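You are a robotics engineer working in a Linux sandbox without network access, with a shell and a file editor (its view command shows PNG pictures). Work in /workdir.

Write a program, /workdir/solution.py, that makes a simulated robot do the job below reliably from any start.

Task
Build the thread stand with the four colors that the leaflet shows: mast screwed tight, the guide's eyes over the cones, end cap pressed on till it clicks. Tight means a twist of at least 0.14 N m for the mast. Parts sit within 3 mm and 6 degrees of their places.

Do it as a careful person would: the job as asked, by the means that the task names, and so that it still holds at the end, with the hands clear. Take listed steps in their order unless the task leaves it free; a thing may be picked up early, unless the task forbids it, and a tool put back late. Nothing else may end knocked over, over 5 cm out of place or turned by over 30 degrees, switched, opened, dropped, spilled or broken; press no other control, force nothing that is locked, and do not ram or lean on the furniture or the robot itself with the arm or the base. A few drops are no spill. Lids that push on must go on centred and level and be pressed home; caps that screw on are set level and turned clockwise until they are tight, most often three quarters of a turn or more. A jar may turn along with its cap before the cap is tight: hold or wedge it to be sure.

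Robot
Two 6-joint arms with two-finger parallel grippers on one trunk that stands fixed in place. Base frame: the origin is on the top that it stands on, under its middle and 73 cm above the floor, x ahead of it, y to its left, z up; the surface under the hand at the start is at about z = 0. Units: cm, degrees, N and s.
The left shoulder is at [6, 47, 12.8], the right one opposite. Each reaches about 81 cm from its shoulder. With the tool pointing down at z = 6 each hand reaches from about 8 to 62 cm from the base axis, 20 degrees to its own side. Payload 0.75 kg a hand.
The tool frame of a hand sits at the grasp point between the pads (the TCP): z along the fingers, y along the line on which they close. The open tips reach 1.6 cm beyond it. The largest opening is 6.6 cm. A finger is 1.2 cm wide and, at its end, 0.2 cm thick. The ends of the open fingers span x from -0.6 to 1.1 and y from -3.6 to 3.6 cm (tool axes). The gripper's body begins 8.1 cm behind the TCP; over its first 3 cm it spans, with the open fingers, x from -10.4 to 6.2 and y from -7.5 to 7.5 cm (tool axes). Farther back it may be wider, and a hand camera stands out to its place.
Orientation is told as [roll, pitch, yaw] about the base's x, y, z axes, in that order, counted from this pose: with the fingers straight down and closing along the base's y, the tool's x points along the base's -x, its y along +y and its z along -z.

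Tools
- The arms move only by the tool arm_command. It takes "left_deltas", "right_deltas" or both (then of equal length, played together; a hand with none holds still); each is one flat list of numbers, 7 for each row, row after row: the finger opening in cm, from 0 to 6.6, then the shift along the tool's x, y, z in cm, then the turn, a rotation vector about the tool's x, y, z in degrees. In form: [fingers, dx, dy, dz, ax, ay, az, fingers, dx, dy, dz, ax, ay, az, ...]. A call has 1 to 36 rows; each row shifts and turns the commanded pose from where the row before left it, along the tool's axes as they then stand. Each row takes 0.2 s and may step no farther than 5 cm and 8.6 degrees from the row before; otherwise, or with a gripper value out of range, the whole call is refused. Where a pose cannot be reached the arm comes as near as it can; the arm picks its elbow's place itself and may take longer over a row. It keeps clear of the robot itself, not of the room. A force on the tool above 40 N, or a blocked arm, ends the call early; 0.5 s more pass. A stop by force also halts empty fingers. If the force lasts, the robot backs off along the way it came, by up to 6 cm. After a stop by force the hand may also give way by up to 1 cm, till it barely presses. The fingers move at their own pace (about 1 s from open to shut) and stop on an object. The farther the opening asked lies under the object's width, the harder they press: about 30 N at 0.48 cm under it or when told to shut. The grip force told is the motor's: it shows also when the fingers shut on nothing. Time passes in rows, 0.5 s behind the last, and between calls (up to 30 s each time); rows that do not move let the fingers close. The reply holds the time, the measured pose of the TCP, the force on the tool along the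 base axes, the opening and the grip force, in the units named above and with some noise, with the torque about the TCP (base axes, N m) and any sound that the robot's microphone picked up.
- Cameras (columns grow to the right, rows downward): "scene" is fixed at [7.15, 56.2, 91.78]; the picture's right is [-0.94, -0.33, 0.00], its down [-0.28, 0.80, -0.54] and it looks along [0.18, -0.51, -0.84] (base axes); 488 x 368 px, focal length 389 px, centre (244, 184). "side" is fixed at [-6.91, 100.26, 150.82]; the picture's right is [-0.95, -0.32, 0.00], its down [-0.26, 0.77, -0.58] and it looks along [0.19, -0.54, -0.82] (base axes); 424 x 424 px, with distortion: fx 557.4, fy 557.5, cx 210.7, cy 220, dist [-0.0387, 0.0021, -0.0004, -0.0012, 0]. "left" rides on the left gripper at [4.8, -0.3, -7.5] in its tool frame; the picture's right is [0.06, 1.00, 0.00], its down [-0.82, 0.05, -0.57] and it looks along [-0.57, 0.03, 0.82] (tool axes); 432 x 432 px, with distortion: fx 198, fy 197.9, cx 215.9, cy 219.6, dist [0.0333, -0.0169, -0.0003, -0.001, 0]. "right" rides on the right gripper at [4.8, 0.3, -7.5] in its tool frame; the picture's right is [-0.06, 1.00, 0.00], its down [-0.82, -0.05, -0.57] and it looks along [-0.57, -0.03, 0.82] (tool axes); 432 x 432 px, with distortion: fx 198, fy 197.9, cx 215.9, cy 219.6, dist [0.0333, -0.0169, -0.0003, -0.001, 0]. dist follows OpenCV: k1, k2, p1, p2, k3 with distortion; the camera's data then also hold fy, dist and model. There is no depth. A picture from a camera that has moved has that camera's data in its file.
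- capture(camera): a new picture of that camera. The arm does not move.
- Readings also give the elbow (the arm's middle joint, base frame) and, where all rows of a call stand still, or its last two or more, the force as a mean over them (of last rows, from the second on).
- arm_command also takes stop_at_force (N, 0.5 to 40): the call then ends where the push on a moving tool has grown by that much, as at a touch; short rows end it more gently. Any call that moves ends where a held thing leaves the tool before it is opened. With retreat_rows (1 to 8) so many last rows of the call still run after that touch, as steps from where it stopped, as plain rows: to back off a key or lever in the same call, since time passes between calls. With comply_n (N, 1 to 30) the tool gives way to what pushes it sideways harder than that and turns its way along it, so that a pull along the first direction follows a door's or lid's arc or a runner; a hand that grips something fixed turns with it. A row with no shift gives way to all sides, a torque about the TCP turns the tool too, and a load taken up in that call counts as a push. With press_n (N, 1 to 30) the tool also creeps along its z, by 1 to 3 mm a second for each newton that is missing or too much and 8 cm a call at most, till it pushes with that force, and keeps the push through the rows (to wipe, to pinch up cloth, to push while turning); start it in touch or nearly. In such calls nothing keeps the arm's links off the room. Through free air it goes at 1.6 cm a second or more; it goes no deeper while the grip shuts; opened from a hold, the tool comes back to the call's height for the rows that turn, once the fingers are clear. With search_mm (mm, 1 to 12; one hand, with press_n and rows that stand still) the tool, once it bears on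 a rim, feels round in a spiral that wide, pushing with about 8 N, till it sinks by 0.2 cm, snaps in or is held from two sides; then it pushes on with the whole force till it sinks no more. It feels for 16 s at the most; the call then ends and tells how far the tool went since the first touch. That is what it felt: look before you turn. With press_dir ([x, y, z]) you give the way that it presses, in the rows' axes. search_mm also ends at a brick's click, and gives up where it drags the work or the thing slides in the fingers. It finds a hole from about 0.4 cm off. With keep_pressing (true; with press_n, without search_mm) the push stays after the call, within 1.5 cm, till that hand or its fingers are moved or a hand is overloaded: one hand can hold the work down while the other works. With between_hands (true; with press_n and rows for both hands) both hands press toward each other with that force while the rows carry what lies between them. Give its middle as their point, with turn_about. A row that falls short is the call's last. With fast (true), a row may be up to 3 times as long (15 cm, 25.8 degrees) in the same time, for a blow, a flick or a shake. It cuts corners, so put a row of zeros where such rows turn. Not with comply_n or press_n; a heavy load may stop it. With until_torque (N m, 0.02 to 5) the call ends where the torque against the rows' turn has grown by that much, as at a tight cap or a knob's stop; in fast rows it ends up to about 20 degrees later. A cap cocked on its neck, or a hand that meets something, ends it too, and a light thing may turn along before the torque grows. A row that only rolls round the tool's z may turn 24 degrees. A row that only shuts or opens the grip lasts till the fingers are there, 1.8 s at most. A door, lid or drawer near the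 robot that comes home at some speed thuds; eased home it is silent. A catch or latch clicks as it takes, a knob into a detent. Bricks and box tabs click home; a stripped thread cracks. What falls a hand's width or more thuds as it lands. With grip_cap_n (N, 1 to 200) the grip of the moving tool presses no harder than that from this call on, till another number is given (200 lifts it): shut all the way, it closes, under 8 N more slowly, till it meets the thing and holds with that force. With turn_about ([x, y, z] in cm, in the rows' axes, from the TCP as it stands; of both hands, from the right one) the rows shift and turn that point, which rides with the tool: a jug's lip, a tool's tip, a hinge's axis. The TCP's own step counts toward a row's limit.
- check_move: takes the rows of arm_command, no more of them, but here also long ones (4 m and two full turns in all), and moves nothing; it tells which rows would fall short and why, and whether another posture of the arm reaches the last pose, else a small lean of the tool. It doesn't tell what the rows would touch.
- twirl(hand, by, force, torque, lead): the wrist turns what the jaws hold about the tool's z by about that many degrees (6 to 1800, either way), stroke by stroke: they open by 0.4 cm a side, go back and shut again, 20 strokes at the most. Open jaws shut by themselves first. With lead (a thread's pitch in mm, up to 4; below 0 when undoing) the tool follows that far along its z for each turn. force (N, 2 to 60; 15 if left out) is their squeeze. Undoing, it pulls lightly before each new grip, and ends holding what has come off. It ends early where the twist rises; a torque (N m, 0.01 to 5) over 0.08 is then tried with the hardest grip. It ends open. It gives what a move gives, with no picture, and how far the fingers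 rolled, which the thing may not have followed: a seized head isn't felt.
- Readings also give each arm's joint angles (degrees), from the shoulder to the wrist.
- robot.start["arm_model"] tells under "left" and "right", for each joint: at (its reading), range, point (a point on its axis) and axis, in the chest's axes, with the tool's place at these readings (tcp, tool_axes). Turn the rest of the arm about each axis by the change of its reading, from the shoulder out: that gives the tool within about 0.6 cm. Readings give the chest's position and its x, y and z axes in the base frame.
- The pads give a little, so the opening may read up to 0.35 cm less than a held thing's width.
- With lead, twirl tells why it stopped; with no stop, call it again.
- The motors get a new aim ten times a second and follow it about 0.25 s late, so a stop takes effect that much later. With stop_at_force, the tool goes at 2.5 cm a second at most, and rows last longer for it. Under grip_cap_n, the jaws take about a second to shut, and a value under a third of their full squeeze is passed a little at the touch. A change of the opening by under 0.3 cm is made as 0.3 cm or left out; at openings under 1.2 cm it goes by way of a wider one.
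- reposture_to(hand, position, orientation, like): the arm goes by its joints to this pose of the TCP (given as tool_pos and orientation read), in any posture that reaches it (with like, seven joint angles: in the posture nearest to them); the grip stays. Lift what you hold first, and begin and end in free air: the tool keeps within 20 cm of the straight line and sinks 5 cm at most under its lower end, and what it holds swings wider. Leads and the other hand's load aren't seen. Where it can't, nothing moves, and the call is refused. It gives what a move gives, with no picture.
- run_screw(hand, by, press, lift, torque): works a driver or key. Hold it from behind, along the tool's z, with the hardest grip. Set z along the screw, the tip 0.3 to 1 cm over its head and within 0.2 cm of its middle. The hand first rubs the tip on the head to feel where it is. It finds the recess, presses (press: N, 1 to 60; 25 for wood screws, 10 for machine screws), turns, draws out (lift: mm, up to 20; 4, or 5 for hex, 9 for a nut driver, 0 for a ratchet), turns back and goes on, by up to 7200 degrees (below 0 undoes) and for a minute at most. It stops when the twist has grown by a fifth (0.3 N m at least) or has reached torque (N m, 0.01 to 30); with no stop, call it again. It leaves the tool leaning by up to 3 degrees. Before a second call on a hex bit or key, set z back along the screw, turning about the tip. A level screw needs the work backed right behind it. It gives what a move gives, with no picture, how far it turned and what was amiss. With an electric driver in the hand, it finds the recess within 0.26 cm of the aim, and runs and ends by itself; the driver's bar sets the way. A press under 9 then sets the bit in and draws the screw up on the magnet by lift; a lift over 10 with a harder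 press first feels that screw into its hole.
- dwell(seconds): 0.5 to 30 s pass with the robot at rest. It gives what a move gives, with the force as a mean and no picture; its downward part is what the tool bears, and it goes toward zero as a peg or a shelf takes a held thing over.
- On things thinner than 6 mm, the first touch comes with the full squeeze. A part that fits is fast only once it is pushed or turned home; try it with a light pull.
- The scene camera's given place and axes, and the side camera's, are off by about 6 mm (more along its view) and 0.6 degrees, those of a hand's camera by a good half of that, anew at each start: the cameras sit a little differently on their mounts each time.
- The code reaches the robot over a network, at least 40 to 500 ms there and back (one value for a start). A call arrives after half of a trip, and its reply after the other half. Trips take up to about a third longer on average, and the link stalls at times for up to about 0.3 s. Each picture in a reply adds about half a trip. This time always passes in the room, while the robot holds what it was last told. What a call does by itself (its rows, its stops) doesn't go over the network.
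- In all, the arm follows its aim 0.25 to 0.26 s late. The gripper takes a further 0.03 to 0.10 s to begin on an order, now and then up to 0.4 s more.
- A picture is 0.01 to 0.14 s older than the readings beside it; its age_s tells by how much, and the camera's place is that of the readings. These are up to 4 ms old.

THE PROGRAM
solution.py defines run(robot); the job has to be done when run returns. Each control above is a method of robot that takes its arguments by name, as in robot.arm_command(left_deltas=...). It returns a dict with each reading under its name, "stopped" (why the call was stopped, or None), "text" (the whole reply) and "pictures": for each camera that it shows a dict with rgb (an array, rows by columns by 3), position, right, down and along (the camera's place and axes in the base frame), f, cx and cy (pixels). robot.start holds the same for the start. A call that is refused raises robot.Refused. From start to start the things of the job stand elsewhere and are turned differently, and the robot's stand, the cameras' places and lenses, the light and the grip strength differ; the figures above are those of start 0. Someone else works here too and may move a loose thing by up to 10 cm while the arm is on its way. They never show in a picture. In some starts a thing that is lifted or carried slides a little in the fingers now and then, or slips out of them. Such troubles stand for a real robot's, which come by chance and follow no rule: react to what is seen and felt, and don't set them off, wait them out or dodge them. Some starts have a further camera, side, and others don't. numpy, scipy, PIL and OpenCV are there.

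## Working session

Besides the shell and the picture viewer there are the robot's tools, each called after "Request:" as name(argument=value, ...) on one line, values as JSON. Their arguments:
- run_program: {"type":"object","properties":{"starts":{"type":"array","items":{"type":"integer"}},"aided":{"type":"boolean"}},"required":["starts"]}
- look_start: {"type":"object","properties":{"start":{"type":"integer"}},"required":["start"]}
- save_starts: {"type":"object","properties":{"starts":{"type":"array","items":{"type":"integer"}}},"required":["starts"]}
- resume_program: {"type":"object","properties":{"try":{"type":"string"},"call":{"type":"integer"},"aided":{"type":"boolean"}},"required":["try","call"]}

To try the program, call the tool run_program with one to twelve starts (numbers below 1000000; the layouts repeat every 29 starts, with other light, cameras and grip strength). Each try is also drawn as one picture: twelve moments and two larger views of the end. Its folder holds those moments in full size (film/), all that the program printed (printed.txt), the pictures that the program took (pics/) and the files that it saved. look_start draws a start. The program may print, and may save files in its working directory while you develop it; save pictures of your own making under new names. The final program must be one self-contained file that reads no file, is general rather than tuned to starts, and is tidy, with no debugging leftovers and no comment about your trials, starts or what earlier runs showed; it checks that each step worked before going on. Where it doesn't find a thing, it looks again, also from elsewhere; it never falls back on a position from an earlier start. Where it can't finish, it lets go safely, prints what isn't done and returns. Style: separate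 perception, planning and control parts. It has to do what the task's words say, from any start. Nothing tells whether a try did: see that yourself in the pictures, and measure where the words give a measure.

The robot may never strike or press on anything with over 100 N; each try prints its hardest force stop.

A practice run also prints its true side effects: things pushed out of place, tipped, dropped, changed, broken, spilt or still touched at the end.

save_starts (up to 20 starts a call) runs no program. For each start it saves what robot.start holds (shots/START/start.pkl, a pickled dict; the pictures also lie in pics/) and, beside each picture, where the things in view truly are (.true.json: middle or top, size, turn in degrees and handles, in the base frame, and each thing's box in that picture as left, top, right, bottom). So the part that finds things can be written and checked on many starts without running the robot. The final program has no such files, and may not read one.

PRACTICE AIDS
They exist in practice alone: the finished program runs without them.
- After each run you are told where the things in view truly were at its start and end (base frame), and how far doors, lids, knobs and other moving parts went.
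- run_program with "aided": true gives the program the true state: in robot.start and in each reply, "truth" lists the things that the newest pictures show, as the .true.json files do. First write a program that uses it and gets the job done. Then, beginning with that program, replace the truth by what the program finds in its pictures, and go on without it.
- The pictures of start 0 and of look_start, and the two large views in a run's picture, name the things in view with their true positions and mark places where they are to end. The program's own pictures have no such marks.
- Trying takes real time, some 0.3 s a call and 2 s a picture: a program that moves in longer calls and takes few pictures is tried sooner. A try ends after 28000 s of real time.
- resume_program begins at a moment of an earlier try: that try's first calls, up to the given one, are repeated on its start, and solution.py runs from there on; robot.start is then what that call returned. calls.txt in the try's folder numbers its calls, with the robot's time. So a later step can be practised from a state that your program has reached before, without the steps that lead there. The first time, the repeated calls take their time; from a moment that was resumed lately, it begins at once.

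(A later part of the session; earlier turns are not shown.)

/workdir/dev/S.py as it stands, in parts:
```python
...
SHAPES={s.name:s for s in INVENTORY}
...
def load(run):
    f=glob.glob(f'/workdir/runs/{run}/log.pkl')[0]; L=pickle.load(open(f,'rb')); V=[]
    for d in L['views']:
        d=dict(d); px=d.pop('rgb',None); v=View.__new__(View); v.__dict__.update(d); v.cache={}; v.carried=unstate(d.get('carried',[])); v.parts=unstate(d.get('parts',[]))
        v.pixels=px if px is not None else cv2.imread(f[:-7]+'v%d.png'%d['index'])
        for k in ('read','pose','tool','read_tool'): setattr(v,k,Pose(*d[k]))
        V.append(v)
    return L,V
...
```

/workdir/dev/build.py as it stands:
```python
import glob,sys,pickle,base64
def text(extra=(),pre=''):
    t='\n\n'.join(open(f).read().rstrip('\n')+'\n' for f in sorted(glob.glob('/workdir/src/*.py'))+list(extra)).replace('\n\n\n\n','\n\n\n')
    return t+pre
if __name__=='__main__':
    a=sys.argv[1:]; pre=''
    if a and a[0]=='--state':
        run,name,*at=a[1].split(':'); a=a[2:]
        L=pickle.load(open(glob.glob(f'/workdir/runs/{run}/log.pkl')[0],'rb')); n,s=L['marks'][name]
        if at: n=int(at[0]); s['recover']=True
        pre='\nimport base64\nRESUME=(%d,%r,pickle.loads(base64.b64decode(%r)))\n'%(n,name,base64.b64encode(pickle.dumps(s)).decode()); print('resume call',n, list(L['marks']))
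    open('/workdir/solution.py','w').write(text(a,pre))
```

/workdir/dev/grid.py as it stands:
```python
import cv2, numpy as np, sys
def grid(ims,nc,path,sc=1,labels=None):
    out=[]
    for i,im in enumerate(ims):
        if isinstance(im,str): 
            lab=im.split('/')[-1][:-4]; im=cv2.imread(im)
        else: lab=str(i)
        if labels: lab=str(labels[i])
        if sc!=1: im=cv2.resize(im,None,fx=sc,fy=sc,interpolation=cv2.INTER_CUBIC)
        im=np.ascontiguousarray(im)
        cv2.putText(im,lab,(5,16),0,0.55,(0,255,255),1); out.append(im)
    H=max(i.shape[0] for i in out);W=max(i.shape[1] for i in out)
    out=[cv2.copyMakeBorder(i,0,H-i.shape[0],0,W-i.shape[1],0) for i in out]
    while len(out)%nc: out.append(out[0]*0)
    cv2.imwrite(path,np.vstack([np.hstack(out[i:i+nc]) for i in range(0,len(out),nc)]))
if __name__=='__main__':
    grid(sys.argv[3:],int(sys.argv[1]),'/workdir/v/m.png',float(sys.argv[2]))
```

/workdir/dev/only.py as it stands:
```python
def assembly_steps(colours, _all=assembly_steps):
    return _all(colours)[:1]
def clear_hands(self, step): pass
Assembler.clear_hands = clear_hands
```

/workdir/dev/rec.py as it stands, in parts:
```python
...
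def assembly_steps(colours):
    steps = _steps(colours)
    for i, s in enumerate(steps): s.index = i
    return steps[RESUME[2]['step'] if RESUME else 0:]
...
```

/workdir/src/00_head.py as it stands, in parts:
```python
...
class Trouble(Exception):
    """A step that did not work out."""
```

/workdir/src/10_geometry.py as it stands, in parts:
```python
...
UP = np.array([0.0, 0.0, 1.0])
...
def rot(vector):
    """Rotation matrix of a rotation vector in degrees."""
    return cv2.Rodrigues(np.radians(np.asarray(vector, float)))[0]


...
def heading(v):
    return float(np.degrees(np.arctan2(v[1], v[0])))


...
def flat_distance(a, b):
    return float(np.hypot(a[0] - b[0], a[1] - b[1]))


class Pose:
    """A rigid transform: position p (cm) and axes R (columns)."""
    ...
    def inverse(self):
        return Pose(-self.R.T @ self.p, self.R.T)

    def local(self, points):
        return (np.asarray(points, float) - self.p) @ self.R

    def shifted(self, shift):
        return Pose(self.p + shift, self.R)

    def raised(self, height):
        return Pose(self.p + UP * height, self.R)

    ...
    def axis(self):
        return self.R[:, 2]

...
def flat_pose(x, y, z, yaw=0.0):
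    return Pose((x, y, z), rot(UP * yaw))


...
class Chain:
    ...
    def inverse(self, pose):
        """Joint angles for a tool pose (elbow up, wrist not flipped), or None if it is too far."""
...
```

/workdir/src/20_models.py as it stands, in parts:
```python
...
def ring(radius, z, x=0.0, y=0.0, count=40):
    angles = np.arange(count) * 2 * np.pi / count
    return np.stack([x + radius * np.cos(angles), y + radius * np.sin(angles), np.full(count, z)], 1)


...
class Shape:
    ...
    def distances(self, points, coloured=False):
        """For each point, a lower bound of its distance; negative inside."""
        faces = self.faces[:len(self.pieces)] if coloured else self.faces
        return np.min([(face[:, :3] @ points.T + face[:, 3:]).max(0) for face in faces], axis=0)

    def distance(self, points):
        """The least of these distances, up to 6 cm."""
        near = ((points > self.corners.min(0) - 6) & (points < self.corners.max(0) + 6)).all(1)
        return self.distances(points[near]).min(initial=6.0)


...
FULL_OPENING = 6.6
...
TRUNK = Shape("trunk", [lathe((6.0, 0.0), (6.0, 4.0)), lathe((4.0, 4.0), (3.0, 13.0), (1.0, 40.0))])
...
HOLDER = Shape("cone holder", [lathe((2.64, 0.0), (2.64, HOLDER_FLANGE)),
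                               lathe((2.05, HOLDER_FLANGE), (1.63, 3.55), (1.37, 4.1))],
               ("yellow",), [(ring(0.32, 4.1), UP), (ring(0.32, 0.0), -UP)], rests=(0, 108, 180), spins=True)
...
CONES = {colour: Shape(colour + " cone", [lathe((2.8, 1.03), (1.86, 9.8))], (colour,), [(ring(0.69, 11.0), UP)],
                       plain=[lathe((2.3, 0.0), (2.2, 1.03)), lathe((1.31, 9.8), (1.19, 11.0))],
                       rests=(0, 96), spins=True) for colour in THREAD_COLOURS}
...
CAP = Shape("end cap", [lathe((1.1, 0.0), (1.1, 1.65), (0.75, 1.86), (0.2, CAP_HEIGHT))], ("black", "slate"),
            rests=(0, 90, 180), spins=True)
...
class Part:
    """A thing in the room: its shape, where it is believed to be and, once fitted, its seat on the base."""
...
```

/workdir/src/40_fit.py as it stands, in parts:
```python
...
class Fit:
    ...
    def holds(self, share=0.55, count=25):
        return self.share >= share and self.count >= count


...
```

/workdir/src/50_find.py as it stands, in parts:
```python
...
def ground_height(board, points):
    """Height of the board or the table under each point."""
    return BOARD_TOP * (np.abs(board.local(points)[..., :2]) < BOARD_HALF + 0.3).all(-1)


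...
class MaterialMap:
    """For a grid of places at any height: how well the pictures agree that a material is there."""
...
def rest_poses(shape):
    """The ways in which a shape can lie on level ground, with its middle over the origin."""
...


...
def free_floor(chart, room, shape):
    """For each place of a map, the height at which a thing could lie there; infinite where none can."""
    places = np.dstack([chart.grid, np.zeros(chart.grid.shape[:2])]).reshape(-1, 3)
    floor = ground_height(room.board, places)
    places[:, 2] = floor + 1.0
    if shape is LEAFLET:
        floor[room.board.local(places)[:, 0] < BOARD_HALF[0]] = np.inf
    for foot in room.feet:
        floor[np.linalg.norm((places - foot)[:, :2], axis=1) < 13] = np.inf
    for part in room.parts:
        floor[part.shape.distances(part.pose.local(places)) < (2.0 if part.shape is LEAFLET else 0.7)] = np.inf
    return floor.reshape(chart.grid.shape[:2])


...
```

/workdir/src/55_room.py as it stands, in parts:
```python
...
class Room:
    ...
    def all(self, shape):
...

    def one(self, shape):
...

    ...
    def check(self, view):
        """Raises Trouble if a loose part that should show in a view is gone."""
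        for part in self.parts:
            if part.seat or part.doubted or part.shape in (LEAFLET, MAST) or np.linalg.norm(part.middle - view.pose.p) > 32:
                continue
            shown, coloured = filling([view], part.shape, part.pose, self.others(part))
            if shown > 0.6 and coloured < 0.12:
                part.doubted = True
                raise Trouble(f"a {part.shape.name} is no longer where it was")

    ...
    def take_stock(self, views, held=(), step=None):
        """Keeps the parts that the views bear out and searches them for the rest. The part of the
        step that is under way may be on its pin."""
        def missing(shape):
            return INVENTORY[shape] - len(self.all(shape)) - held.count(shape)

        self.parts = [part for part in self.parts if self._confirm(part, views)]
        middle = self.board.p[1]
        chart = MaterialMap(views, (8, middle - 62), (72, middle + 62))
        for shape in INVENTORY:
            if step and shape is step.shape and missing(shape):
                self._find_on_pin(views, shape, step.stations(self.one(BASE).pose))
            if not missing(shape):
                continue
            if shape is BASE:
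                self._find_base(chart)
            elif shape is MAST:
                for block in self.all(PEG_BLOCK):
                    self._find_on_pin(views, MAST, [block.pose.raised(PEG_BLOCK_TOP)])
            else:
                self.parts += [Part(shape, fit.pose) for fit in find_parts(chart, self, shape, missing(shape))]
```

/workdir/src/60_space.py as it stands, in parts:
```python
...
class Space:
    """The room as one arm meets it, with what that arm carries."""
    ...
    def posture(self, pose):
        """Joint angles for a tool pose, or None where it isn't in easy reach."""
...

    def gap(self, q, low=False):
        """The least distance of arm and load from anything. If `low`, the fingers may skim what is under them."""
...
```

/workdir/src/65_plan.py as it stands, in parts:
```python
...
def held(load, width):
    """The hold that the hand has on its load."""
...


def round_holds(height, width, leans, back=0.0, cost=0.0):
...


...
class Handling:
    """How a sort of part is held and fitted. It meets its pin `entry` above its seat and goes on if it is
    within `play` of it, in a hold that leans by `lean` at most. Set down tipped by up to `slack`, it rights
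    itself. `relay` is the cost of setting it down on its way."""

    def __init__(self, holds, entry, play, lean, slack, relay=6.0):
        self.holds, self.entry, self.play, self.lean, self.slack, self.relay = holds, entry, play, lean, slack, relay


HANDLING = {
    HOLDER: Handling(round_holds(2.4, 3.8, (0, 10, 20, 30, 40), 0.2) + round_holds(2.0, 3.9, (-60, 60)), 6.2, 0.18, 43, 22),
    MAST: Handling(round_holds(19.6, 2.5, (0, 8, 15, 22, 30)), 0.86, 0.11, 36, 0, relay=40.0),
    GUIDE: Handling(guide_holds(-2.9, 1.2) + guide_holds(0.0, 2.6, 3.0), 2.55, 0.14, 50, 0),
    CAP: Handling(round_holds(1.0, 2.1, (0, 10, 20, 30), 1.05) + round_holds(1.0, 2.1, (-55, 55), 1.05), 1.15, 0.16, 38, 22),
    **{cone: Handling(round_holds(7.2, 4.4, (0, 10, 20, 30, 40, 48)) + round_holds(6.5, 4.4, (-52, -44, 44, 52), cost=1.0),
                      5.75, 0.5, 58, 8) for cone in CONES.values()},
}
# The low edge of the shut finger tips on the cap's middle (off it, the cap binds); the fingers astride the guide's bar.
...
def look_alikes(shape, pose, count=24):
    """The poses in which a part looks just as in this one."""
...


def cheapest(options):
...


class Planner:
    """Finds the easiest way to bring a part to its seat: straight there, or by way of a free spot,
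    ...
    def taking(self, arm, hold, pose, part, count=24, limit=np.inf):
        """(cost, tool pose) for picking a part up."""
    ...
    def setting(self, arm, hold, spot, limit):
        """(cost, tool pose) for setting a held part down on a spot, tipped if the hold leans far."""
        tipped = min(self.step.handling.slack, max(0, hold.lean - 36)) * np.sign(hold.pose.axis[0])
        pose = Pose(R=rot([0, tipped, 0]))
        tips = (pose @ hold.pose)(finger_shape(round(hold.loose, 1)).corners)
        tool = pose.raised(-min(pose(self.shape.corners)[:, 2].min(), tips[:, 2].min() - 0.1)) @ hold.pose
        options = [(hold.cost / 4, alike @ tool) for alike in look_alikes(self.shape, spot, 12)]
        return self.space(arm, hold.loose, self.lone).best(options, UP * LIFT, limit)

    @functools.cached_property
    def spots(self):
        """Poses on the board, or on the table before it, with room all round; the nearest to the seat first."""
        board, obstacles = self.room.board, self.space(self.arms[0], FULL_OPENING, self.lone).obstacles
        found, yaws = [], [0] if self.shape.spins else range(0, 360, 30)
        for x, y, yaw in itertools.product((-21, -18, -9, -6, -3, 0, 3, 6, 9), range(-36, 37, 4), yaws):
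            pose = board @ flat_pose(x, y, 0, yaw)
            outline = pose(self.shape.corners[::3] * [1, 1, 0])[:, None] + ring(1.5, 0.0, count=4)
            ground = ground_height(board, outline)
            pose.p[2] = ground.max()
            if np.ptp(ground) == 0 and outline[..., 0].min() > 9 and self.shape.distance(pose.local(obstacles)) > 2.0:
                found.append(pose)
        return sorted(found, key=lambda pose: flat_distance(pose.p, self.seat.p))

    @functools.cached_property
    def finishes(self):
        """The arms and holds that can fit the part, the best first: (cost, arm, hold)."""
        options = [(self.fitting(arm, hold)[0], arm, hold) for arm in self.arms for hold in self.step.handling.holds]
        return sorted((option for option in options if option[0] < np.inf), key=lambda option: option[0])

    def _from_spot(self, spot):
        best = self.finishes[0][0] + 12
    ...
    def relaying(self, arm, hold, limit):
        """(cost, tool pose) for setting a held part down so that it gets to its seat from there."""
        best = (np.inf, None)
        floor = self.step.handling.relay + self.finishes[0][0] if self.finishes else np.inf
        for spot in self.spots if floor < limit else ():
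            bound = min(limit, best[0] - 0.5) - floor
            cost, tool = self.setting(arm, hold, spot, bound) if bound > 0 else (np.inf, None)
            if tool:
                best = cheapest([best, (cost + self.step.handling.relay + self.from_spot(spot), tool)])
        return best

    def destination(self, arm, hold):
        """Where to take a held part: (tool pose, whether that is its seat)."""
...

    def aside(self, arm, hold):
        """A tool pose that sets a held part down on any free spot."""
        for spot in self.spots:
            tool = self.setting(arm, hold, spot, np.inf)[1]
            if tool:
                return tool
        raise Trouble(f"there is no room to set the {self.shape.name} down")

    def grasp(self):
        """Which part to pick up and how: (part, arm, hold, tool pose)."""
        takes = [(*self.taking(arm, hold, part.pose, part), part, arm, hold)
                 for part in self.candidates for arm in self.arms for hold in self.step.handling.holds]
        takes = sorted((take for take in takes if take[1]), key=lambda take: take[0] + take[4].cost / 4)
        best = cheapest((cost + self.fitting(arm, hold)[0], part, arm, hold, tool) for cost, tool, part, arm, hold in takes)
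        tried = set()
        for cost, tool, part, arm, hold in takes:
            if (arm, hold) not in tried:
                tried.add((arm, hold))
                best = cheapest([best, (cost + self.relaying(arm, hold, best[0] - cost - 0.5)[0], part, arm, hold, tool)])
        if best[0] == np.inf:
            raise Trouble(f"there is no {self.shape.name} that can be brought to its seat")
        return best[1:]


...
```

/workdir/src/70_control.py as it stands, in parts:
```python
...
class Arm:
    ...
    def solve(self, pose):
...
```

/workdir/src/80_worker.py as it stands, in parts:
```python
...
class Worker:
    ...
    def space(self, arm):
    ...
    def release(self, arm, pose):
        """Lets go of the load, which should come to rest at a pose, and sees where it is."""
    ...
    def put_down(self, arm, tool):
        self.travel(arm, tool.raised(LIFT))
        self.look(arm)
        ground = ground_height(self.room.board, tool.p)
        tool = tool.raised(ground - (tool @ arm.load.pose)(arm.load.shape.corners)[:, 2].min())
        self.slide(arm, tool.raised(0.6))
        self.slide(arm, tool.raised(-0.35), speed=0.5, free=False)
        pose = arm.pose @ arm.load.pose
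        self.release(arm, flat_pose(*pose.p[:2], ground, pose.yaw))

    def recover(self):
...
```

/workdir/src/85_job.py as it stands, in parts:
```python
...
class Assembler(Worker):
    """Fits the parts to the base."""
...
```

```bash
cd /workdir/dev && cat > t111.py <<'EOF'
from S import *
class R: pass
def setup(run,mark):
    L=pickle.load(open(f'/workdir/runs/{run}/log.pkl','rb')); r=R(); r.start=L['start']; A=Assembler(r); s=L['marks'][mark][1]
    cal=A.hands.calibration; cal.x,cal.mean,cal.info=s['cal']; A.room.parts=[]
    for n,p,se in s['parts']: A.room.parts.append(Part(SHAPES[n],Pose(*p))); A.room.parts[-1].seat=se and Pose(*se)
    return A,assembly_steps(['blue','white','black','beige'])[s['step']]
def lying(p,tilt,az): return Pose(p,rot(UP*az)@rot([0,tilt,0]))
if __name__=='__main__':
  for run,pose in (('050_start162',lying((25.33,-52.73,2.9),96,-16)),('050_start159',lying((11.98,-9.25,2.83),96,166))):
    A,step=setup(run,'step6'); part=A.room.one(step.shape); part.pose=pose; P=Planner(A.room,A.arms,step)
    for arm in A.arms:
        for hold in step.handling.holds[4:]+round_holds(6,4.5,(-110,-96,-80,-65,65,80,96,110)):
            tools=[a@hold.pose for a in look_alikes(step.shape,pose)]
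            tools=[t for t in tools if abs(t.R[2,1])<.1 and t.axis[2]<-.6]
            sp=P.space(arm,hold.wide,part)
            for t in tools:
                q=arm.solve(t)
                if q is not None: print(run,arm.hand,'%.0f'%(hold.lean*np.sign(hold.pose.axis[0])),q.round(0),sp.posture(t) is not None,'gap %.1f'%sp.gap(q,True),'cost %.1f'%P.taking(arm,hold,pose,part)[0], 'fit %.1f'%P.fitting(arm,hold)[0])
  print(A.arms[0].chain.limits)
EOF
python3 t111.py
```

```text
050_start162 right 48 [-16.  30. 103.  -0.  95.  -0.] True gap -0.2 cost inf fit 13.0
050_start162 right -52 [-16.  26. 107.  -0.  91. 180.] False gap 2.9 cost inf fit 15.5
050_start162 right -44 [-16.  31. 102.  -0.  98. 180.] False gap 1.6 cost inf fit 12.2
050_start162 right 44 [-16.  31. 102.  -0.  98.  -0.] True gap -1.1 cost inf fit 12.4
050_start162 right 52 [-16.  26. 107.  -0.  91.  -0.] True gap 0.8 cost inf fit 15.9
050_start162 right -110 [-17. -10. 146.   0.  30. 179.] False gap 4.0 cost inf fit inf
050_start162 right -96 [-17.  -3. 137.  -0.  46. 179.] False gap 5.5 cost inf fit inf
050_start162 right -80 [-17.   7. 126.  -0.  63. 180.] False gap 5.5 cost inf fit inf
050_start162 right -65 [-16.  17. 116.  -0.  78. 180.] False gap 5.0 cost inf fit inf
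050_start162 right 65 [-16.  17. 116.  -0.  78.  -0.] True gap 3.8 cost 1.5 fit inf
050_start162 right 80 [-17.   7. 126.  -0.  63.  -0.] True gap 5.5 cost 0.4 fit inf
050_start162 right 96 [-17.  -3. 137.   0.  46.  -1.] True gap 5.5 cost 0.0 fit inf
050_start162 right 110 [-17. -10. 146.   0.  30.  -1.] True gap 5.5 cost 0.3 fit inf
050_start159 left 48 [107.  48.  68. -50.  75. -68.] True gap -2.0 cost inf fit 13.2
050_start159 left -52 [105.  46.  68. -47.  73. 108.] True gap -1.8 cost inf fit 15.5
050_start159 left -44 [107.  49.  69. -54.  76. 114.] True gap -1.9 cost inf fit 11.8
050_start159 left 44 [107.  49.  69. -54.  76. -66.] True gap -1.9 cost inf fit 12.0
050_start159 left 52 [105.  46.  68. -47.  73. -72.] True gap -1.8 cost inf fit 16.3
050_start159 left -110 [85. 50. 52. 13. 83. 69.] True gap 1.3 cost 3.8 fit inf
050_start159 left -96 [90. 46. 58.  0. 76. 76.] True gap -0.6 cost inf fit inf
050_start159 left -80 [ 96.  44.  64. -17.  71.  87.] True gap -4.1 cost inf fit inf
050_start159 left -65 [101.  44.  67. -33.  70.  98.] True gap -4.2 cost inf fit inf
050_start159 left 65 [101.  44.  67. -33.  70. -82.] True gap -4.2 cost inf fit inf
050_start159 left 80 [ 96.  44.  64. -17.  71. -93.] True gap -4.0 cost inf fit inf
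050_start159 left 96 [  90.   46.   58.   -0.   76. -104.] True gap -0.6 cost inf fit inf
050_start159 left 110 [  85.   50.   52.   13.   83. -111.] True gap 0.3 cost inf fit inf
050_start159 right 48 [110.  35.  93. -38.  85. -41.] True gap -2.0 cost inf fit 16.3
050_start159 right -52 [108.  32.  96. -37.  81. 137.] True gap -1.8 cost inf fit inf
050_start159 right -44 [110.  36.  93. -41.  87. 140.] True gap -2.0 cost inf fit 12.2
050_start159 right 44 [110.  36.  93. -41.  87. -40.] True gap -2.0 cost inf fit 12.4
050_start159 right 52 [108.  32.  96. -37.  81. -43.] True gap -1.8 cost inf fit inf
050_start159 right -110 [ 83.  17. 110.  18.  52.  86.] True gap 1.3 cost 4.2 fit inf
050_start159 right -96 [ 90.  17. 108.   0.  54. 104.] True gap 0.3 cost inf fit inf
050_start159 right -80 [ 97.  21. 104. -17.  62. 120.] True gap -1.6 cost inf fit inf
050_start159 right -65 [103.  26. 100. -29.  71. 131.] True gap -2.1 cost inf fit inf
050_start159 right 65 [103.  26. 100. -29.  71. -49.] True gap -2.1 cost inf fit inf
050_start159 right 80 [ 97.  21. 104. -17.  62. -60.] True gap -1.6 cost inf fit inf
050_start159 right 96 [ 90.  17. 108.  -0.  54. -76.] True gap -0.1 cost inf fit inf
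050_start159 right 110 [ 83.  17. 110.  18.  52. -94.] True gap 0.2 cost inf fit inf
[[-175.  175.]
 [-104.   70.]
 [   2.  178.]
 [-175.  175.]
 [-105.  126.]
 [-175.  175.]]
```

```bash
cd /workdir && cp -r src src_old_050 && python3 - <<'EOF'
def sub(p,old,new):
    s=open(p).read(); assert s.count(old)==1,(p,old); open(p,'w').write(s.replace(old,new))
p='src/65_plan.py'
sub(p,'''    itself. `relay` is the cost of setting it down on its way."""

    def __init__(self, holds, entry, play, lean, slack, relay=6.0):
        self.holds, self.entry, self.play, self.lean, self.slack, self.relay = holds, entry, play, lean, slack, relay


HANDLING = {
    HOLDER: Handling(round_holds(2.4, 3.8, (0, 10, 20, 30, 40), 0.2) + round_holds(2.0, 3.9, (-60, 60)), 6.2, 0.18, 43, 22),
''','''    itself. `relay` is the cost of setting it down on its way. The holds `across` it only serve to shift it
    when it has fallen over where no other hold gets at it."""

    def __init__(self, holds, entry, play, lean, slack, relay=6.0, across=()):
        self.holds, self.across = holds, across
        self.entry, self.play, self.lean, self.slack, self.relay = entry, play, lean, slack, relay


ACROSS = (-110, -95, -80, -68, 68, 80, 95, 110)
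HANDLING = {
    HOLDER: Handling(round_holds(2.4, 3.8, (0, 10, 20, 30, 40), 0.2) + round_holds(2.0, 3.9, (-60, 60)), 6.2, 0.18, 43, 22,
                     across=round_holds(2.4, 3.8, ACROSS, 0.4) + round_holds(0.3, 5.3, (-142, 142))),
''')
sub(p,'''    CAP: Handling(round_holds(1.0, 2.1, (0, 10, 20, 30), 1.05) + round_holds(1.0, 2.1, (-55, 55), 1.05), 1.15, 0.16, 38, 22),
''','''    CAP: Handling(round_holds(1.0, 2.1, (0, 10, 20, 30, -55, 55), 1.05), 1.15, 0.16, 38, 22,
                  across=round_holds(1.0, 2.1, ACROSS + (-138, 138), 1.05)),
''')
sub(p,'''                      5.75, 0.5, 58, 8) for cone in CONES.values()},
''','''                      5.75, 0.5, 58, 8, across=round_holds(6.2, 4.5, ACROSS + (-125, 125), 0.2))
       for cone in CONES.values()},
''')
sub(p,'''    @functools.cached_property
    def spots(self):
        """Poses on the board, or on the table before it, with room all round; the nearest to the seat first."""
        board, obstacles = self.room.board, self.space(self.arms[0], FULL_OPENING, self.lone).obstacles
        found, yaws = [], [0] if self.shape.spins else range(0, 360, 30)
        for x, y, yaw in itertools.product((-21, -18, -9, -6, -3, 0, 3, 6, 9), range(-36, 37, 4), yaws):
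            pose = board @ flat_pose(x, y, 0, yaw)
            outline = pose(self.shape.corners[::3] * [1, 1, 0])[:, None] + ring(1.5, 0.0, count=4)
            ground = ground_height(board, outline)
            pose.p[2] = ground.max()
            if np.ptp(ground) == 0 and outline[..., 0].min() > 9 and self.shape.distance(pose.local(obstacles)) > 2.0:
                found.append(pose)
        return sorted(found, key=lambda pose: flat_distance(pose.p, self.seat.p))
''','''    def has_room(self, pose):
        """Whether the part would have even ground under it in this pose, and room all round."""
        outline = pose(self.shape.corners[::3])[:, None] + ring(1.5, 0.0, count=4)
        obstacles = self.space(self.arms[0], FULL_OPENING, self.lone).obstacles
        return (np.ptp(ground_height(self.room.board, outline)) == 0 and outline[..., 0].min() > 9
                and self.shape.distance(pose.local(obstacles)) > 2.0)

    @functools.cached_property
    def spots(self):
        """Free upright poses on the board, or on the table before it; the nearest to the seat first."""
        board, yaws = self.room.board, [0] if self.shape.spins else range(0, 360, 30)
        poses = [board @ flat_pose(x, y, 0, yaw)
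                 for x in (-21, -18, -9, -6, -3, 0, 3, 6, 9) for y in range(-36, 37, 4) for yaw in yaws]
        poses = [pose.raised(ground_height(board, pose.p) - pose.p[2]) for pose in poses]
        return sorted(filter(self.has_room, poses), key=lambda pose: flat_distance(pose.p, self.seat.p))
''')
sub(p,'''    def aside(self, arm, hold):
        """A tool pose that sets a held part down on any free spot."""
        for spot in self.spots:
            tool = self.setting(arm, hold, spot, np.inf)[1]
            if tool:
                return tool
        raise Trouble(f"there is no room to set the {self.shape.name} down")
''','''    def laying(self, arm, hold):
        """Tool poses that lay a held part on its side where the usual holds easily get at it."""
        sides = [pose for pose in rest_poses(self.shape) if 45 < pose.tilt < 135]
        for pose in filter(self.has_room, (spot @ side for spot in self.spots[::2] for side in sides)):
            tool = self.taking(arm, hold, pose, self.lone, 2, 8)[1]
            if tool and any(self.taking(other, usual, pose, self.lone, 2, 7)[1]
                            for other in self.arms for usual in self.step.handling.holds):
                yield tool

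    def aside(self, arm, hold):
        """A tool pose that sets a held part down on any free spot, upright unless it is held across."""
        standing = (self.setting(arm, hold, spot, np.inf)[1] for spot in self.spots if hold.lean < 75)
        for tool in filter(None, itertools.chain(standing, self.laying(arm, hold))):
            return tool
        raise Trouble(f"there is no room to set the {self.shape.name} down")

    def takes(self, holds):
        """The ways to pick a part up in one of these holds, the best first: (cost, tool pose, part, arm, hold)."""
        takes = [(*self.taking(arm, hold, part.pose, part), part, arm, hold)
                 for part in self.candidates for arm in self.arms for hold in holds]
        return sorted((take for take in takes if take[1]), key=lambda take: take[0] + take[4].cost / 4)
''')
sub(p,'''        takes = [(*self.taking(arm, hold, part.pose, part), part, arm, hold)
                 for part in self.candidates for arm in self.arms for hold in self.step.handling.holds]
        takes = sorted((take for take in takes if take[1]), key=lambda take: take[0] + take[4].cost / 4)
        best = cheapest(''','''        takes = self.takes(self.step.handling.holds)
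        best = cheapest(''')
sub(p,'''        if best[0] == np.inf:
            raise Trouble(f"there is no {self.shape.name} that can be brought to its seat")
        return best[1:]
''','''        if best[0] < np.inf:
            return best[1:]
        for _, tool, part, arm, hold in self.takes(self.step.handling.across):
            return part, arm, hold, tool
        raise Trouble(f"there is no {self.shape.name} that can be brought to its seat")
''')
sub(p,'''        for spot in self.spots if floor < limit else ():
''','''        for spot in self.spots if floor < limit and hold.lean < 75 else ():
''')
sub('src/80_worker.py','''        self.release(arm, flat_pose(*pose.p[:2], ground, pose.yaw))
''','''        self.release(arm, pose if pose.tilt > 45 else flat_pose(*pose.p[:2], ground, pose.yaw))
''')
sub('src/55_room.py','''f"a {part.shape.name} is no longer where it was"''','''f"the {part.shape.name} is no longer where it was"''')
sub('src/55_room.py','''        step that is under way may be on its pin."""''','''        step that is under way may be on its pin, or may have rolled toward the robot."""''')
sub('src/55_room.py','''MaterialMap(views, (8, middle - 62), (72, middle + 62))''','''MaterialMap(views, (1 if step else 8, middle - 62), (72, middle + 62))''')
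sub('src/50_find.py','''    for foot in room.feet:
        floor[np.linalg.norm((places - foot)[:, :2], axis=1) < 13] = np.inf
''','''    floor[TRUNK.distances(places) < 1] = np.inf
    for foot in room.feet:
        floor[np.linalg.norm((places - foot)[:, :2], axis=1) < 13] = np.inf
''')
EOF
cd dev && cat > t112.py <<'EOF'
"""coverage map of lying parts"""
from t111 import *
from multiprocessing import Pool
run,mark=sys.argv[1:3]
A,step=setup(run,mark); part=[p for p in A.room.all(step.shape) if not p.seat][0]
A.room.parts=[p for p in A.room.parts if p.seat or p is part or p.shape is not step.shape]
rng=np.random.default_rng(1); sides=[p for p in rest_poses(step.shape) if p.tilt>45 and (len(sys.argv)<4)==(p.tilt<135)]
def one(k):
    rng=np.random.default_rng(k)
    while True:
        x,y=rng.uniform(5,50),rng.uniform(-58,58); pose=sides[rng.integers(len(sides))].shifted([x,y,0]); pose=pose.raised(ground_height(A.room.board,pose(step.shape.middle)))
        ob=np.vstack([Space(A.room,a,6,ignore=part).obstacles for a in A.arms])
        if step.shape.distance(pose.local(ob))>0.2 and all(flat_distance(a.chain.shoulder,pose.p)>12 for a in A.arms): break
    part.pose=pose; t=time.time(); out=''
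    try:
        for i in range(3):
            P=Planner(A.room,A.arms,step); _,arm,hold,tool=P.grasp(); out+=' %s%d'%(arm.hand[0],hold.lean)
            load=Part(step.shape,tool.inverse()@part.pose); A.room.parts.remove(part)
            try: tool,final=Planner(A.room,A.arms,step).destination(arm,held(load,hold.width))
            finally: A.room.parts.append(part)
            if final: out+=' done'; break
            p=tool@load.pose; part.pose=p if p.tilt>45 else flat_pose(*p.p[:2],ground_height(A.room.board,p.p),0); out+='>%d'%p.tilt
    except Trouble as e: out+=' FAIL '+str(e)[:20]
    return '(%3d,%3d) az%4d clear %.1f %.0fs%s'%(x,y,heading(pose.axis),step.shape.distance(pose.local(ob)),time.time()-t,out)
with Pool(4) as p: R=p.map(one,range(60))
for r in R:
    if 'FAIL' in r or any(int(w[1:].split('>')[0])>62 for w in r.split('s ',1)[1].split() if w[0] in 'lr' and w[1].isdigit()) or 'done' not in r: print(r)
print(sum('done' in r for r in R),'of',len(R))
EOF
nproc; OMP_NUM_THREADS=1 timeout 550 python3 t112.py 050_start162 step6
```

```text
2
( 33,-26) az 100 clear 0.9 0s FAIL there is no black co
( 28, 52) az   0 clear 4.5 3s l68>8 l0 done
( 16,-23) az 140 clear 3.2 6s r95>96 r52>8 l0 done
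( 34,-30) az 100 clear 1.3 7s r125>96 r52>7 r0 done
( 15,-23) az-100 clear 3.5 6s r80>96 r52>8 r0 done
( 15,-28) az  39 clear 3.8 6s r95>96 r52>8 l0 done
( 44,-24) az  39 clear 3.8 4s r68>8 r0 done
( 46,-49) az 180 clear 6.0 6s r80>96 r52>7 r0 done
( 15, 19) az-140 clear 6.0 6s l80>96 l52>8 l0 done
( 47, 13) az -80 clear 1.7 6s l95>96 l52>8 l0 done
( 36, 36) az  80 clear 0.5 0s FAIL there is no black co
( 30, -8) az-100 clear 1.8 6s r80>96 r52>8 r0 done
( 22, 25) az -59 clear 6.0 6s l80>96 l52>7 l0 done
(  7,-21) az  80 clear 5.0 3s r68>8 r0 done
(  9, 15) az-120 clear 5.9 6s l80>96 l52>7 l0 done
( 21,-34) az -40 clear 4.1 0s FAIL there is no black co
( 37,-10) az -80 clear 0.3 6s r110>96 r52>8 r0 done
( 29,-37) az  59 clear 2.3 6s r95>96 r52>7 l0 done
( 40,-56) az -40 clear 6.0 4s r68>8 r0 done
(  5,-12) az  20 clear 1.4 7s r95>96 r52>7 r0 done
( 21, 29) az -59 clear 5.4 0s FAIL there is no black co
( 34, -1) az  80 clear 2.3 6s l80>96 l52>8 l0 done
( 47,-46) az -40 clear 6.0 4s r68>8 r0 done
( 23, 21) az -40 clear 3.4 6s l80>96 l52>8 l0 done
( 28,-12) az 119 clear 1.6 0s FAIL there is no black co
( 37, 22) az 140 clear 2.1 6s l80>96 l52>8 l0 done
( 10,-28) az-140 clear 4.8 7s r95>96 r52>8 r0 done
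( 45,-49) az 180 clear 6.0 6s r80>96 r52>7 r0 done
( 38, 29) az 140 clear 5.3 6s l80>96 l52>8 l0 done
( 33, 18) az 140 clear 2.5 6s l80>96 l52>8 l0 done
( 47,-22) az 119 clear 3.5 4s r95>96 r52>8 l0 done
( 48,-11) az  20 clear 1.5 6s r95>96 r52>7 l0 done
(  5, 25) az -80 clear 6.0 3s l68>8 l0 done
( 30,-48) az  20 clear 6.0 3s r68>8 r0 done
( 37,-56) az -19 clear 6.0 3s r68>8 r0 done
( 35, -3) az -59 clear 1.2 3s r68>8 r0 done
( 11,-22) az 119 clear 5.6 2s r68>8 r0 done
( 21,-36) az  39 clear 1.5 0s FAIL there is no black co
54 of 60
```

```bash
cd /workdir/dev && export OMP_NUM_THREADS=1; timeout 280 python3 t112.py 050_start163 step2 | tail -22; timeout 280 python3 t112.py 050_start163 step10 | tail -22
```

```text
( 16, 10) az -40 clear 4.1 2s r95 FAIL there is no room to 
( 20, -4) az -40 clear 1.0 0s FAIL there is no cone hol
( 13,-11) az 140 clear 5.2 2s r95 FAIL there is no room to 
( 33, 50) az-120 clear 4.3 6s l110>108 l59>21 r0 done
( 18,  9) az  40 clear 2.1 0s FAIL there is no cone hol
( 37, 22) az 140 clear 4.0 6s l95>108 l59>22 r0 done
( 10,-28) az-140 clear 6.0 2s r110 FAIL there is no room to 
( 45,-49) az 180 clear 6.0 2s r110 FAIL there is no room to 
( 38, 29) az 140 clear 5.8 7s l95>108 l59>22 r0 done
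( 36, 17) az 180 clear 1.6 6s l95>108 l59>22 r0 done
( 21, 10) az   0 clear 0.3 6s l95>108 l59>22 r0 done
( 48,-30) az 180 clear 0.6 0s FAIL there is no cone hol
( 15, 33) az  80 clear 5.3 4s l110>108 l59>21 r0 done
( 48,-11) az  20 clear 3.2 0s FAIL there is no cone hol
(  5, 25) az -80 clear 6.0 6s l80>108 l59>22 r0 done
( 15,  2) az 180 clear 5.9 2s r95 FAIL there is no room to 
( 15,  0) az  59 clear 4.9 4s l80>108 l59>22 r0 done
( 37,-56) az -19 clear 6.0 2s r80 FAIL there is no room to 
( 20,-12) az -59 clear 1.4 1s r142 FAIL there is no room to 
( 11,-22) az 119 clear 6.0 2s r80 FAIL there is no room to 
( 21,-36) az  40 clear 3.0 0s FAIL there is no cone hol
37 of 60
( 17, -4) az -40 clear 4.6 7s r110>90 r55>19 l20 done
( 40, 12) az 160 clear 5.6 4s l80>90 l55>19 l20 done
( 19,-10) az -80 clear 2.6 0s FAIL there is no end cap 
( 12,-57) az  80 clear 3.1 0s FAIL there is no end cap 
(  7,  0) az  80 clear 0.4 0s FAIL there is no end cap 
( 15, -8) az 140 clear 4.9 4s l80>90 l55>18 l20 done
( 16, 10) az -40 clear 5.6 5s l95>90 l55>19 l20 done
( 20, -4) az -40 clear 2.2 0s FAIL there is no end cap 
( 13,-11) az 140 clear 6.0 4s l80>90 l55>18 l20 done
( 18,  9) az  40 clear 3.4 0s FAIL there is no end cap 
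( 37, 22) az 140 clear 6.0 3s l68>22 l20 done
( 39, -7) az 140 clear 5.3 6s r95>90 l55>19 l20 done
( 10,-28) az-140 clear 6.0 7s r80>90 r55>19 l20 done
( 45,-49) az 180 clear 6.0 4s r68>22 r29 done
( 38, 29) az 140 clear 6.0 3s l68>22 l20 done
( 36, 17) az 180 clear 4.7 5s l95>90 l55>18 l20 done
( 21, 10) az   0 clear 1.2 7s l138>90 r55>19 l20 done
(  5,  5) az 180 clear 0.6 0s FAIL there is no end cap 
( 15,  2) az 180 clear 6.0 7s r80>90 r55>18 l20 done
( 20,-12) az -59 clear 2.1 0s FAIL there is no end cap 
( 31, 37) az-140 clear 0.6 0s FAIL there is no end cap 
52 of 60
```

```bash
cd /workdir/dev && export OMP_NUM_THREADS=1; timeout 200 python3 t112.py 050_start163 step2 up | tail -8; timeout 200 python3 t112.py 050_start163 step10 up | tail -8;  timeout 170 python3 dry.py 0 3 12 28
```

```text
(  5, 25) az   0 clear 6.0 6s l142>108 l59>22 r0 done
( 15,  2) az   0 clear 5.9 2s r142 FAIL there is no room to 
( 42, 42) az   0 clear 1.3 3s l142>108 l59>22 r0 done
( 37,-56) az   0 clear 6.0 2s r142 FAIL there is no room to 
( 42,-18) az   0 clear 2.8 2s r142 FAIL there is no room to 
( 18, 44) az   0 clear 2.1 0s FAIL there is no cone hol
( 10,-14) az   0 clear 6.0 1s r142 FAIL there is no room to 
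27 of 60
(  5, 25) az   0 clear 6.0 3s l138 FAIL there is no room to 
( 15,  2) az   0 clear 6.0 3s l138 FAIL there is no room to 
( 42, 42) az   0 clear 6.0 4s l138>90 r55>19 l20 done
( 37,-56) az   0 clear 6.0 3s r138 FAIL there is no room to 
( 35, -3) az   0 clear 0.3 2s r138 FAIL there is no room to 
( 18, 44) az   0 clear 3.6 0s FAIL there is no end cap 
( 31, 37) az   0 clear 0.9 3s l138 FAIL there is no room to 
11 of 60
0 20s/394s |L10|L0|L0|L10|cR0|cR0|cR10|cR0>(13,-10)L10|M L0 !4 t159 screw L0/320|G L10|C  i3L0 domel10/e61 barl0
3 18s/416s |L0|L0|L0|L20|cR20|cR0|cR52>(13,-31)R0|cR0|M L22 t50 screw R0/320|G R0>(37,-20)R29h (c7 e36) tilt17|C  i3L29 domer10/e45 barr0
12 14s/355s |L0|L0|L0|L20|cR29|cR10|cR0|cR0|M L14 t70 screw L11/150|G L10h>(43,26)L29 (c7 e42)|C  i3L20 domel20/e43 barr0
28 18s/396s |L0|L0|L0|L20|cR0>(13,5)L0|cR10|cR0|cR0|M L14 t70 screw L21/170|G L10h>(31,25)L29 (c7 e43) tilt19|C  i3L20 domel20/e43 barr0
```

```bash
cd /workdir && python3 - <<'EOF'
def sub(p,old,new):
    s=open(p).read(); assert s.count(old)==1,(p,old); open(p,'w').write(s.replace(old,new))
sub('src/65_plan.py','''        """Tool poses that lay a held part on its side where the usual holds easily get at it."""
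        sides = [pose for pose in rest_poses(self.shape) if 45 < pose.tilt < 135]
        for pose in filter(self.has_room, (spot @ side for spot in self.spots[::2] for side in sides)):
            tool = self.taking(arm, hold, pose, self.lone, 2, 8)[1]
            if tool and any(self.taking(other, usual, pose, self.lone, 2, 7)[1]
                            for other in self.arms for usual in self.step.handling.holds):
                yield tool
''','''        """Tool poses that lay a held part on its side where the usual holds get at it; easy ones first."""
        sides = [pose for pose in rest_poses(self.shape) if 45 < pose.tilt < 135]
        poses = [spot @ side for spot in self.spots[::2] for side in sides if self.has_room(spot @ side)]
        for limit, pose in itertools.product((7, 14), poses):
            tool = self.taking(arm, hold, pose, self.lone, 2, limit)[1]
            if tool and any(self.taking(other, usual, pose, self.lone, 2, limit)[1]
                            for other in self.arms for usual in self.step.handling.holds):
                yield tool
''')
EOF
cd dev; export OMP_NUM_THREADS=1; sed -i 's/Pool(4)/Pool(2)/' t112.py; timeout 190 python3 t112.py 050_start163 step2 | grep "FAIL\| of "; timeout 190 python3 t112.py 050_start163 step2 up | grep "FAIL\| of "; timeout 190 python3 t112.py 050_start163 step10 up | grep "FAIL\| of "
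```

```text
( 33,-26) az 100 clear 1.8 0s FAIL there is no cone hol
( 41, 35) az 160 clear 0.4 0s FAIL there is no cone hol
( 17, -4) az -40 clear 3.1 0s FAIL there is no cone hol
( 19,-10) az -80 clear 1.3 0s FAIL there is no cone hol
( 20, -4) az -40 clear 1.0 0s FAIL there is no cone hol
( 18,  9) az  40 clear 2.1 0s FAIL there is no cone hol
( 48,-30) az 180 clear 0.6 0s FAIL there is no cone hol
( 48,-11) az  20 clear 3.2 0s FAIL there is no cone hol
( 21,-36) az  40 clear 3.0 0s FAIL there is no cone hol
51 of 60
( 33,-26) az   0 clear 1.8 0s FAIL there is no cone hol
( 13,-37) az   0 clear 1.4 0s FAIL there is no cone hol
( 12,-57) az   0 clear 1.7 0s FAIL there is no cone hol
( 18, 44) az   0 clear 2.1 0s FAIL there is no cone hol
56 of 60
( 33,-26) az   0 clear 4.3 2s r138 FAIL there is no room to 
( 28, 52) az   0 clear 6.0 2s l138 FAIL there is no room to 
( 16,-23) az   0 clear 6.0 2s l138 FAIL there is no room to 
(  8,-30) az   0 clear 6.0 2s r138 FAIL there is no room to 
( 47,  1) az   0 clear 6.0 2s r138 FAIL there is no room to 
( 41, 35) az   0 clear 6.0 2s l138 FAIL there is no room to 
( 29,-18) az   0 clear 3.9 2s r138 FAIL there is no room to 
( 19, 56) az   0 clear 6.0 2s l138 FAIL there is no room to 
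( 44,-24) az   0 clear 6.0 2s r138 FAIL there is no room to 
( 48,-33) az   0 clear 6.0 2s r138 FAIL there is no room to 
( 10,  0) az   0 clear 3.7 2s l138 FAIL there is no room to 
( 13,-37) az   0 clear 3.0 0s FAIL there is no end cap 
( 42,-16) az   0 clear 6.0 2s r138 FAIL there is no room to 
(  9,-17) az   0 clear 6.0 3s l138 FAIL there is no room to 
( 22, 25) az   0 clear 6.0 2s l138 FAIL there is no room to 
( 23, 49) az   0 clear 3.7 2s l138 FAIL there is no room to 
( 17, -4) az   0 clear 4.9 2s r138 FAIL there is no room to 
( 40, 12) az   0 clear 6.0 2s l138 FAIL there is no room to 
( 36, 16) az   0 clear 4.2 2s l138 FAIL there is no room to 
( 19,-10) az   0 clear 2.7 2s r138 FAIL there is no room to 
( 12,-57) az   0 clear 3.2 0s FAIL there is no end cap 
(  8, 24) az   0 clear 6.0 2s l138 FAIL there is no room to 
(  7,  0) az   0 clear 0.2 0s FAIL there is no end cap 
( 15, -8) az   0 clear 6.0 2s r138 FAIL there is no room to 
( 45,-50) az   0 clear 6.0 2s r138 FAIL there is no room to 
( 12,  8) az   0 clear 6.0 2s l138 FAIL there is no room to 
( 45,-28) az   0 clear 6.0 2s r138 FAIL there is no room to 
( 15, 17) az   0 clear 6.0 2s r138 FAIL there is no room to 
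( 20, -4) az   0 clear 2.3 0s FAIL there is no end cap 
( 13,-11) az   0 clear 6.0 2s r138 FAIL there is no room to 
( 36, 18) az   0 clear 5.5 2s l138 FAIL there is no room to 
( 37, 15) az   0 clear 5.0 2s l138 FAIL there is no room to 
( 11,-22) az   0 clear 6.0 2s l138 FAIL there is no room to 
( 37, 22) az   0 clear 6.0 2s l138 FAIL there is no room to 
( 47, 31) az   0 clear 6.0 2s l138 FAIL there is no room to 
( 39, -7) az   0 clear 5.3 2s r138 FAIL there is no room to 
( 34,-52) az   0 clear 6.0 2s r138 FAIL there is no room to 
( 10,-28) az   0 clear 6.0 2s r138 FAIL there is no room to 
( 45,-49) az   0 clear 6.0 2s r138 FAIL there is no room to 
( 38, 29) az   0 clear 6.0 2s l138 FAIL there is no room to 
( 28, 22) az   0 clear 4.6 2s l138 FAIL there is no room to 
( 47,-22) az   0 clear 6.0 2s r138 FAIL there is no room to 
( 28,-57) az   0 clear 6.0 2s r138 FAIL there is no room to 
(  5, 25) az   0 clear 6.0 2s l138 FAIL there is no room to 
( 15,  2) az   0 clear 6.0 2s l138 FAIL there is no room to 
( 37,-56) az   0 clear 6.0 2s r138 FAIL there is no room to 
( 35, -3) az   0 clear 0.3 2s r138 FAIL there is no room to 
( 18, 44) az   0 clear 3.6 0s FAIL there is no end cap 
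( 31, 37) az   0 clear 0.9 2s l138 FAIL there is no room to 
11 of 60
```

```bash
cd /workdir && python3 - <<'EOF'
def sub(p,old,new):
    s=open(p).read(); assert s.count(old)==1,(p,old); open(p,'w').write(s.replace(old,new))
p='src/65_plan.py'
sub(p,'''    def aside(self, arm, hold):
        """A tool pose that sets a held part down on any free spot, upright unless it is held across."""
        standing = (self.setting(arm, hold, spot, np.inf)[1] for spot in self.spots if hold.lean < 75)
        for tool in filter(None, itertools.chain(standing, self.laying(arm, hold))):
            return tool
''','''    def restings(self, arm, hold):
        """Tool poses that set a held part down on any free spot, upright unless it is held across."""
        standing = (self.setting(arm, hold, spot, np.inf)[1] for spot in self.spots if hold.lean < 75)
        return filter(None, itertools.chain(standing, self.laying(arm, hold)))

    def aside(self, arm, hold):
        for tool in self.restings(arm, hold):
            return tool
''')
sub(p,'''            return part, arm, hold, tool
        raise Trouble(f"there is no {self.shape.name} that''','''            if any(self.restings(arm, hold)):
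                return part, arm, hold, tool
        raise Trouble(f"there is no {self.shape.name} that''')
EOF
cd dev; export OMP_NUM_THREADS=1; timeout 400 python3 t112.py 050_start163 step10 up | grep "FAIL\| of "; cd ..; python3 dev/build.py --state 050_start162:step6:201 dev/rec.py dev/only.py; grep -n "#20[0-2] " runs/050_start162/note.txt | cut -c1-100; sed -n 198,204p runs/050_start162/calls.txt | cut -c1-160
```

```text
( 33,-26) az   0 clear 4.3 2s FAIL there is no end cap 
( 28, 52) az   0 clear 6.0 2s FAIL there is no end cap 
( 16,-23) az   0 clear 6.0 3s FAIL there is no end cap 
(  8,-30) az   0 clear 6.0 2s FAIL there is no end cap 
( 47,  1) az   0 clear 6.0 3s FAIL there is no end cap 
( 29,-18) az   0 clear 3.9 2s FAIL there is no end cap 
( 19, 56) az   0 clear 6.0 2s FAIL there is no end cap 
( 10,  0) az   0 clear 3.7 3s FAIL there is no end cap 
( 13,-37) az   0 clear 3.0 0s FAIL there is no end cap 
(  9,-17) az   0 clear 6.0 3s FAIL there is no end cap 
( 23, 49) az   0 clear 3.7 2s FAIL there is no end cap 
( 17, -4) az   0 clear 4.9 3s FAIL there is no end cap 
( 40, 12) az   0 clear 6.0 3s FAIL there is no end cap 
( 19,-10) az   0 clear 2.7 2s FAIL there is no end cap 
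( 12,-57) az   0 clear 3.2 0s FAIL there is no end cap 
(  8, 24) az   0 clear 6.0 3s FAIL there is no end cap 
(  7,  0) az   0 clear 0.2 0s FAIL there is no end cap 
( 15, -8) az   0 clear 6.0 2s FAIL there is no end cap 
( 45,-50) az   0 clear 6.0 2s FAIL there is no end cap 
( 12,  8) az   0 clear 6.0 3s FAIL there is no end cap 
( 15, 17) az   0 clear 6.0 3s FAIL there is no end cap 
( 20, -4) az   0 clear 2.3 0s FAIL there is no end cap 
( 13,-11) az   0 clear 6.0 3s FAIL there is no end cap 
( 36, 18) az   0 clear 5.5 2s FAIL there is no end cap 
( 37, 15) az   0 clear 5.0 2s FAIL there is no end cap 
( 11,-22) az   0 clear 6.0 3s FAIL there is no end cap 
( 37, 22) az   0 clear 6.0 2s FAIL there is no end cap 
( 47, 31) az   0 clear 6.0 2s FAIL there is no end cap 
( 34,-52) az   0 clear 6.0 2s FAIL there is no end cap 
( 10,-28) az   0 clear 6.0 2s FAIL there is no end cap 
( 45,-49) az   0 clear 6.0 2s FAIL there is no end cap 
( 38, 29) az   0 clear 6.0 2s FAIL there is no end cap 
( 28,-57) az   0 clear 6.0 2s FAIL there is no end cap 
(  5, 25) az   0 clear 6.0 3s FAIL there is no end cap 
( 15,  2) az   0 clear 6.0 2s FAIL there is no end cap 
( 37,-56) az   0 clear 6.0 2s FAIL there is no end cap 
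( 18, 44) az   0 clear 3.6 0s FAIL there is no end cap 
23 of 60
resume call 201 ['step0', 'insert0', 'step1', 'insert1', 'step2', 'insert2', 'step3', 'insert3', 'step4', 'insert4', 'step5', 'insert5', 'step6', 'insert6']
292:  #201 285.5s  r n20 [33.01, -30.01, 24.11] [1.7, 4.3, 49.9] F[1.4, 0.7, 0.1] T[-0.02, 0.17, 0.0
295:  #202 286.3s {'grip_cap_n': 200} l n1 [23.76, 36.74, 33.3] [0.0, 1.0, -23.3] F[0.3, -1.3, -0.3]
198 279.8 s arm_command
199 281.6 s arm_command
200 281.7 s capture
201 285.5 s arm_command
202 286.3 s arm_command
203 287.3 s arm_command
204 288.6 s arm_command
```

```bash
cd /workdir && sed -i 's/ACROSS + (-138, 138)/ACROSS + (-142, 142)/' src/65_plan.py && cd dev && OMP_NUM_THREADS=1 timeout 400 python3 t112.py 050_start163 step10 up | grep " of "; cd ..; python3 dev/build.py --state 050_start162:step6:201 dev/rec.py dev/only.py
```

```text
58 of 60
resume call 201 ['step0', 'insert0', 'step1', 'insert1', 'step2', 'insert2', 'step3', 'insert3', 'step4', 'insert4', 'step5', 'insert5', 'step6', 'insert6']
```

Request:
resume_program(try="050_start162", call=201)

```text
start 162: the program ran to its end; ended at 385 s after 68 calls; force stops 0; side effects: none; picture: runs/051_start162/film.png
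truly, at the start (base frame, cm): cone stand base middle [20.3, 0.8, 4.4], turned 56.0 degrees; cone holder middle [26.6, 24.3, 3.0], turned -90.0 degrees; cone holder middle [35.3, 32.4, 3.0], turned -162.0 degrees; cone holder middle [35.4, 24.3, 3.0], turned -90.0 degrees; cone holder middle [45.9, 32.1, 3.0], turned -120.0 degrees; blue thread cone middle [36.6, -36.7, 6.1], turned 3.0 degrees; white thread cone middle [26.6, -19.2, 6.1], turned -90.0 degrees; black thread cone middle [26.7, -37.2, 6.1], turned -90.0 degrees; beige thread cone middle [35.6, -19.2, 6.1], turned -90.0 degrees; thread guide middle [43.8, 2.3, 1.6], turned -90.0 degrees; mast middle [27.5, 42.1, 13.8], turned -90.0 degrees; end cap middle [39.3, 38.6, 1.9], turned -71.0 degrees; red thread cone middle [26.7, -28.2, 6.1], turned -90.0 degrees; green work board middle [35.1, 2.3, 0.5], turned -90.0 degrees; leaflet middle [62.1, 16.7, 13.3], turned -88.0 degrees; peg block middle [27.5, 42.1, 2.5], turned -90.0 degrees
truly, at the end (base frame, cm): cone stand base middle [20.3, 0.8, 4.4], turned 56.0 degrees; cone holder middle [16.0, -9.8, 3.9], turned -127.0 degrees; cone holder middle [24.5, 2.6, 4.4], turned 127.0 degrees; cone holder middle [20.3, -3.6, 4.2], turned -127.0 degrees; cone holder middle [28.6, 8.6, 4.7], turned -141.0 degrees; blue thread cone middle [15.8, -9.7, 7.4], turned 52.0 degrees; white thread cone middle [20.0, -3.7, 7.7], turned -71.0 degrees; black thread cone middle [24.3, 2.6, 8.0], turned 108.0 degrees; beige thread cone middle [35.6, -19.2, 6.1], turned -90.0 degrees; thread guide middle [43.8, 2.3, 1.6], turned -90.0 degrees; mast middle [27.5, 42.1, 13.8], turned -90.0 degrees; end cap middle [45.0, 38.1, 1.9], turned -77.0 degrees; green work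 board middle [35.1, 2.3, 0.5], turned -90.0 degrees; peg block middle [27.5, 42.1, 2.5], turned -90.0 degrees; red thread cone middle [26.7, -28.2, 6.1], turned -90.0 degrees; leaflet middle [62.1, 16.7, 13.3], turned -88.0 degrees
The leaflet shows: blue, white, black, beige
The thread stand is built.
```

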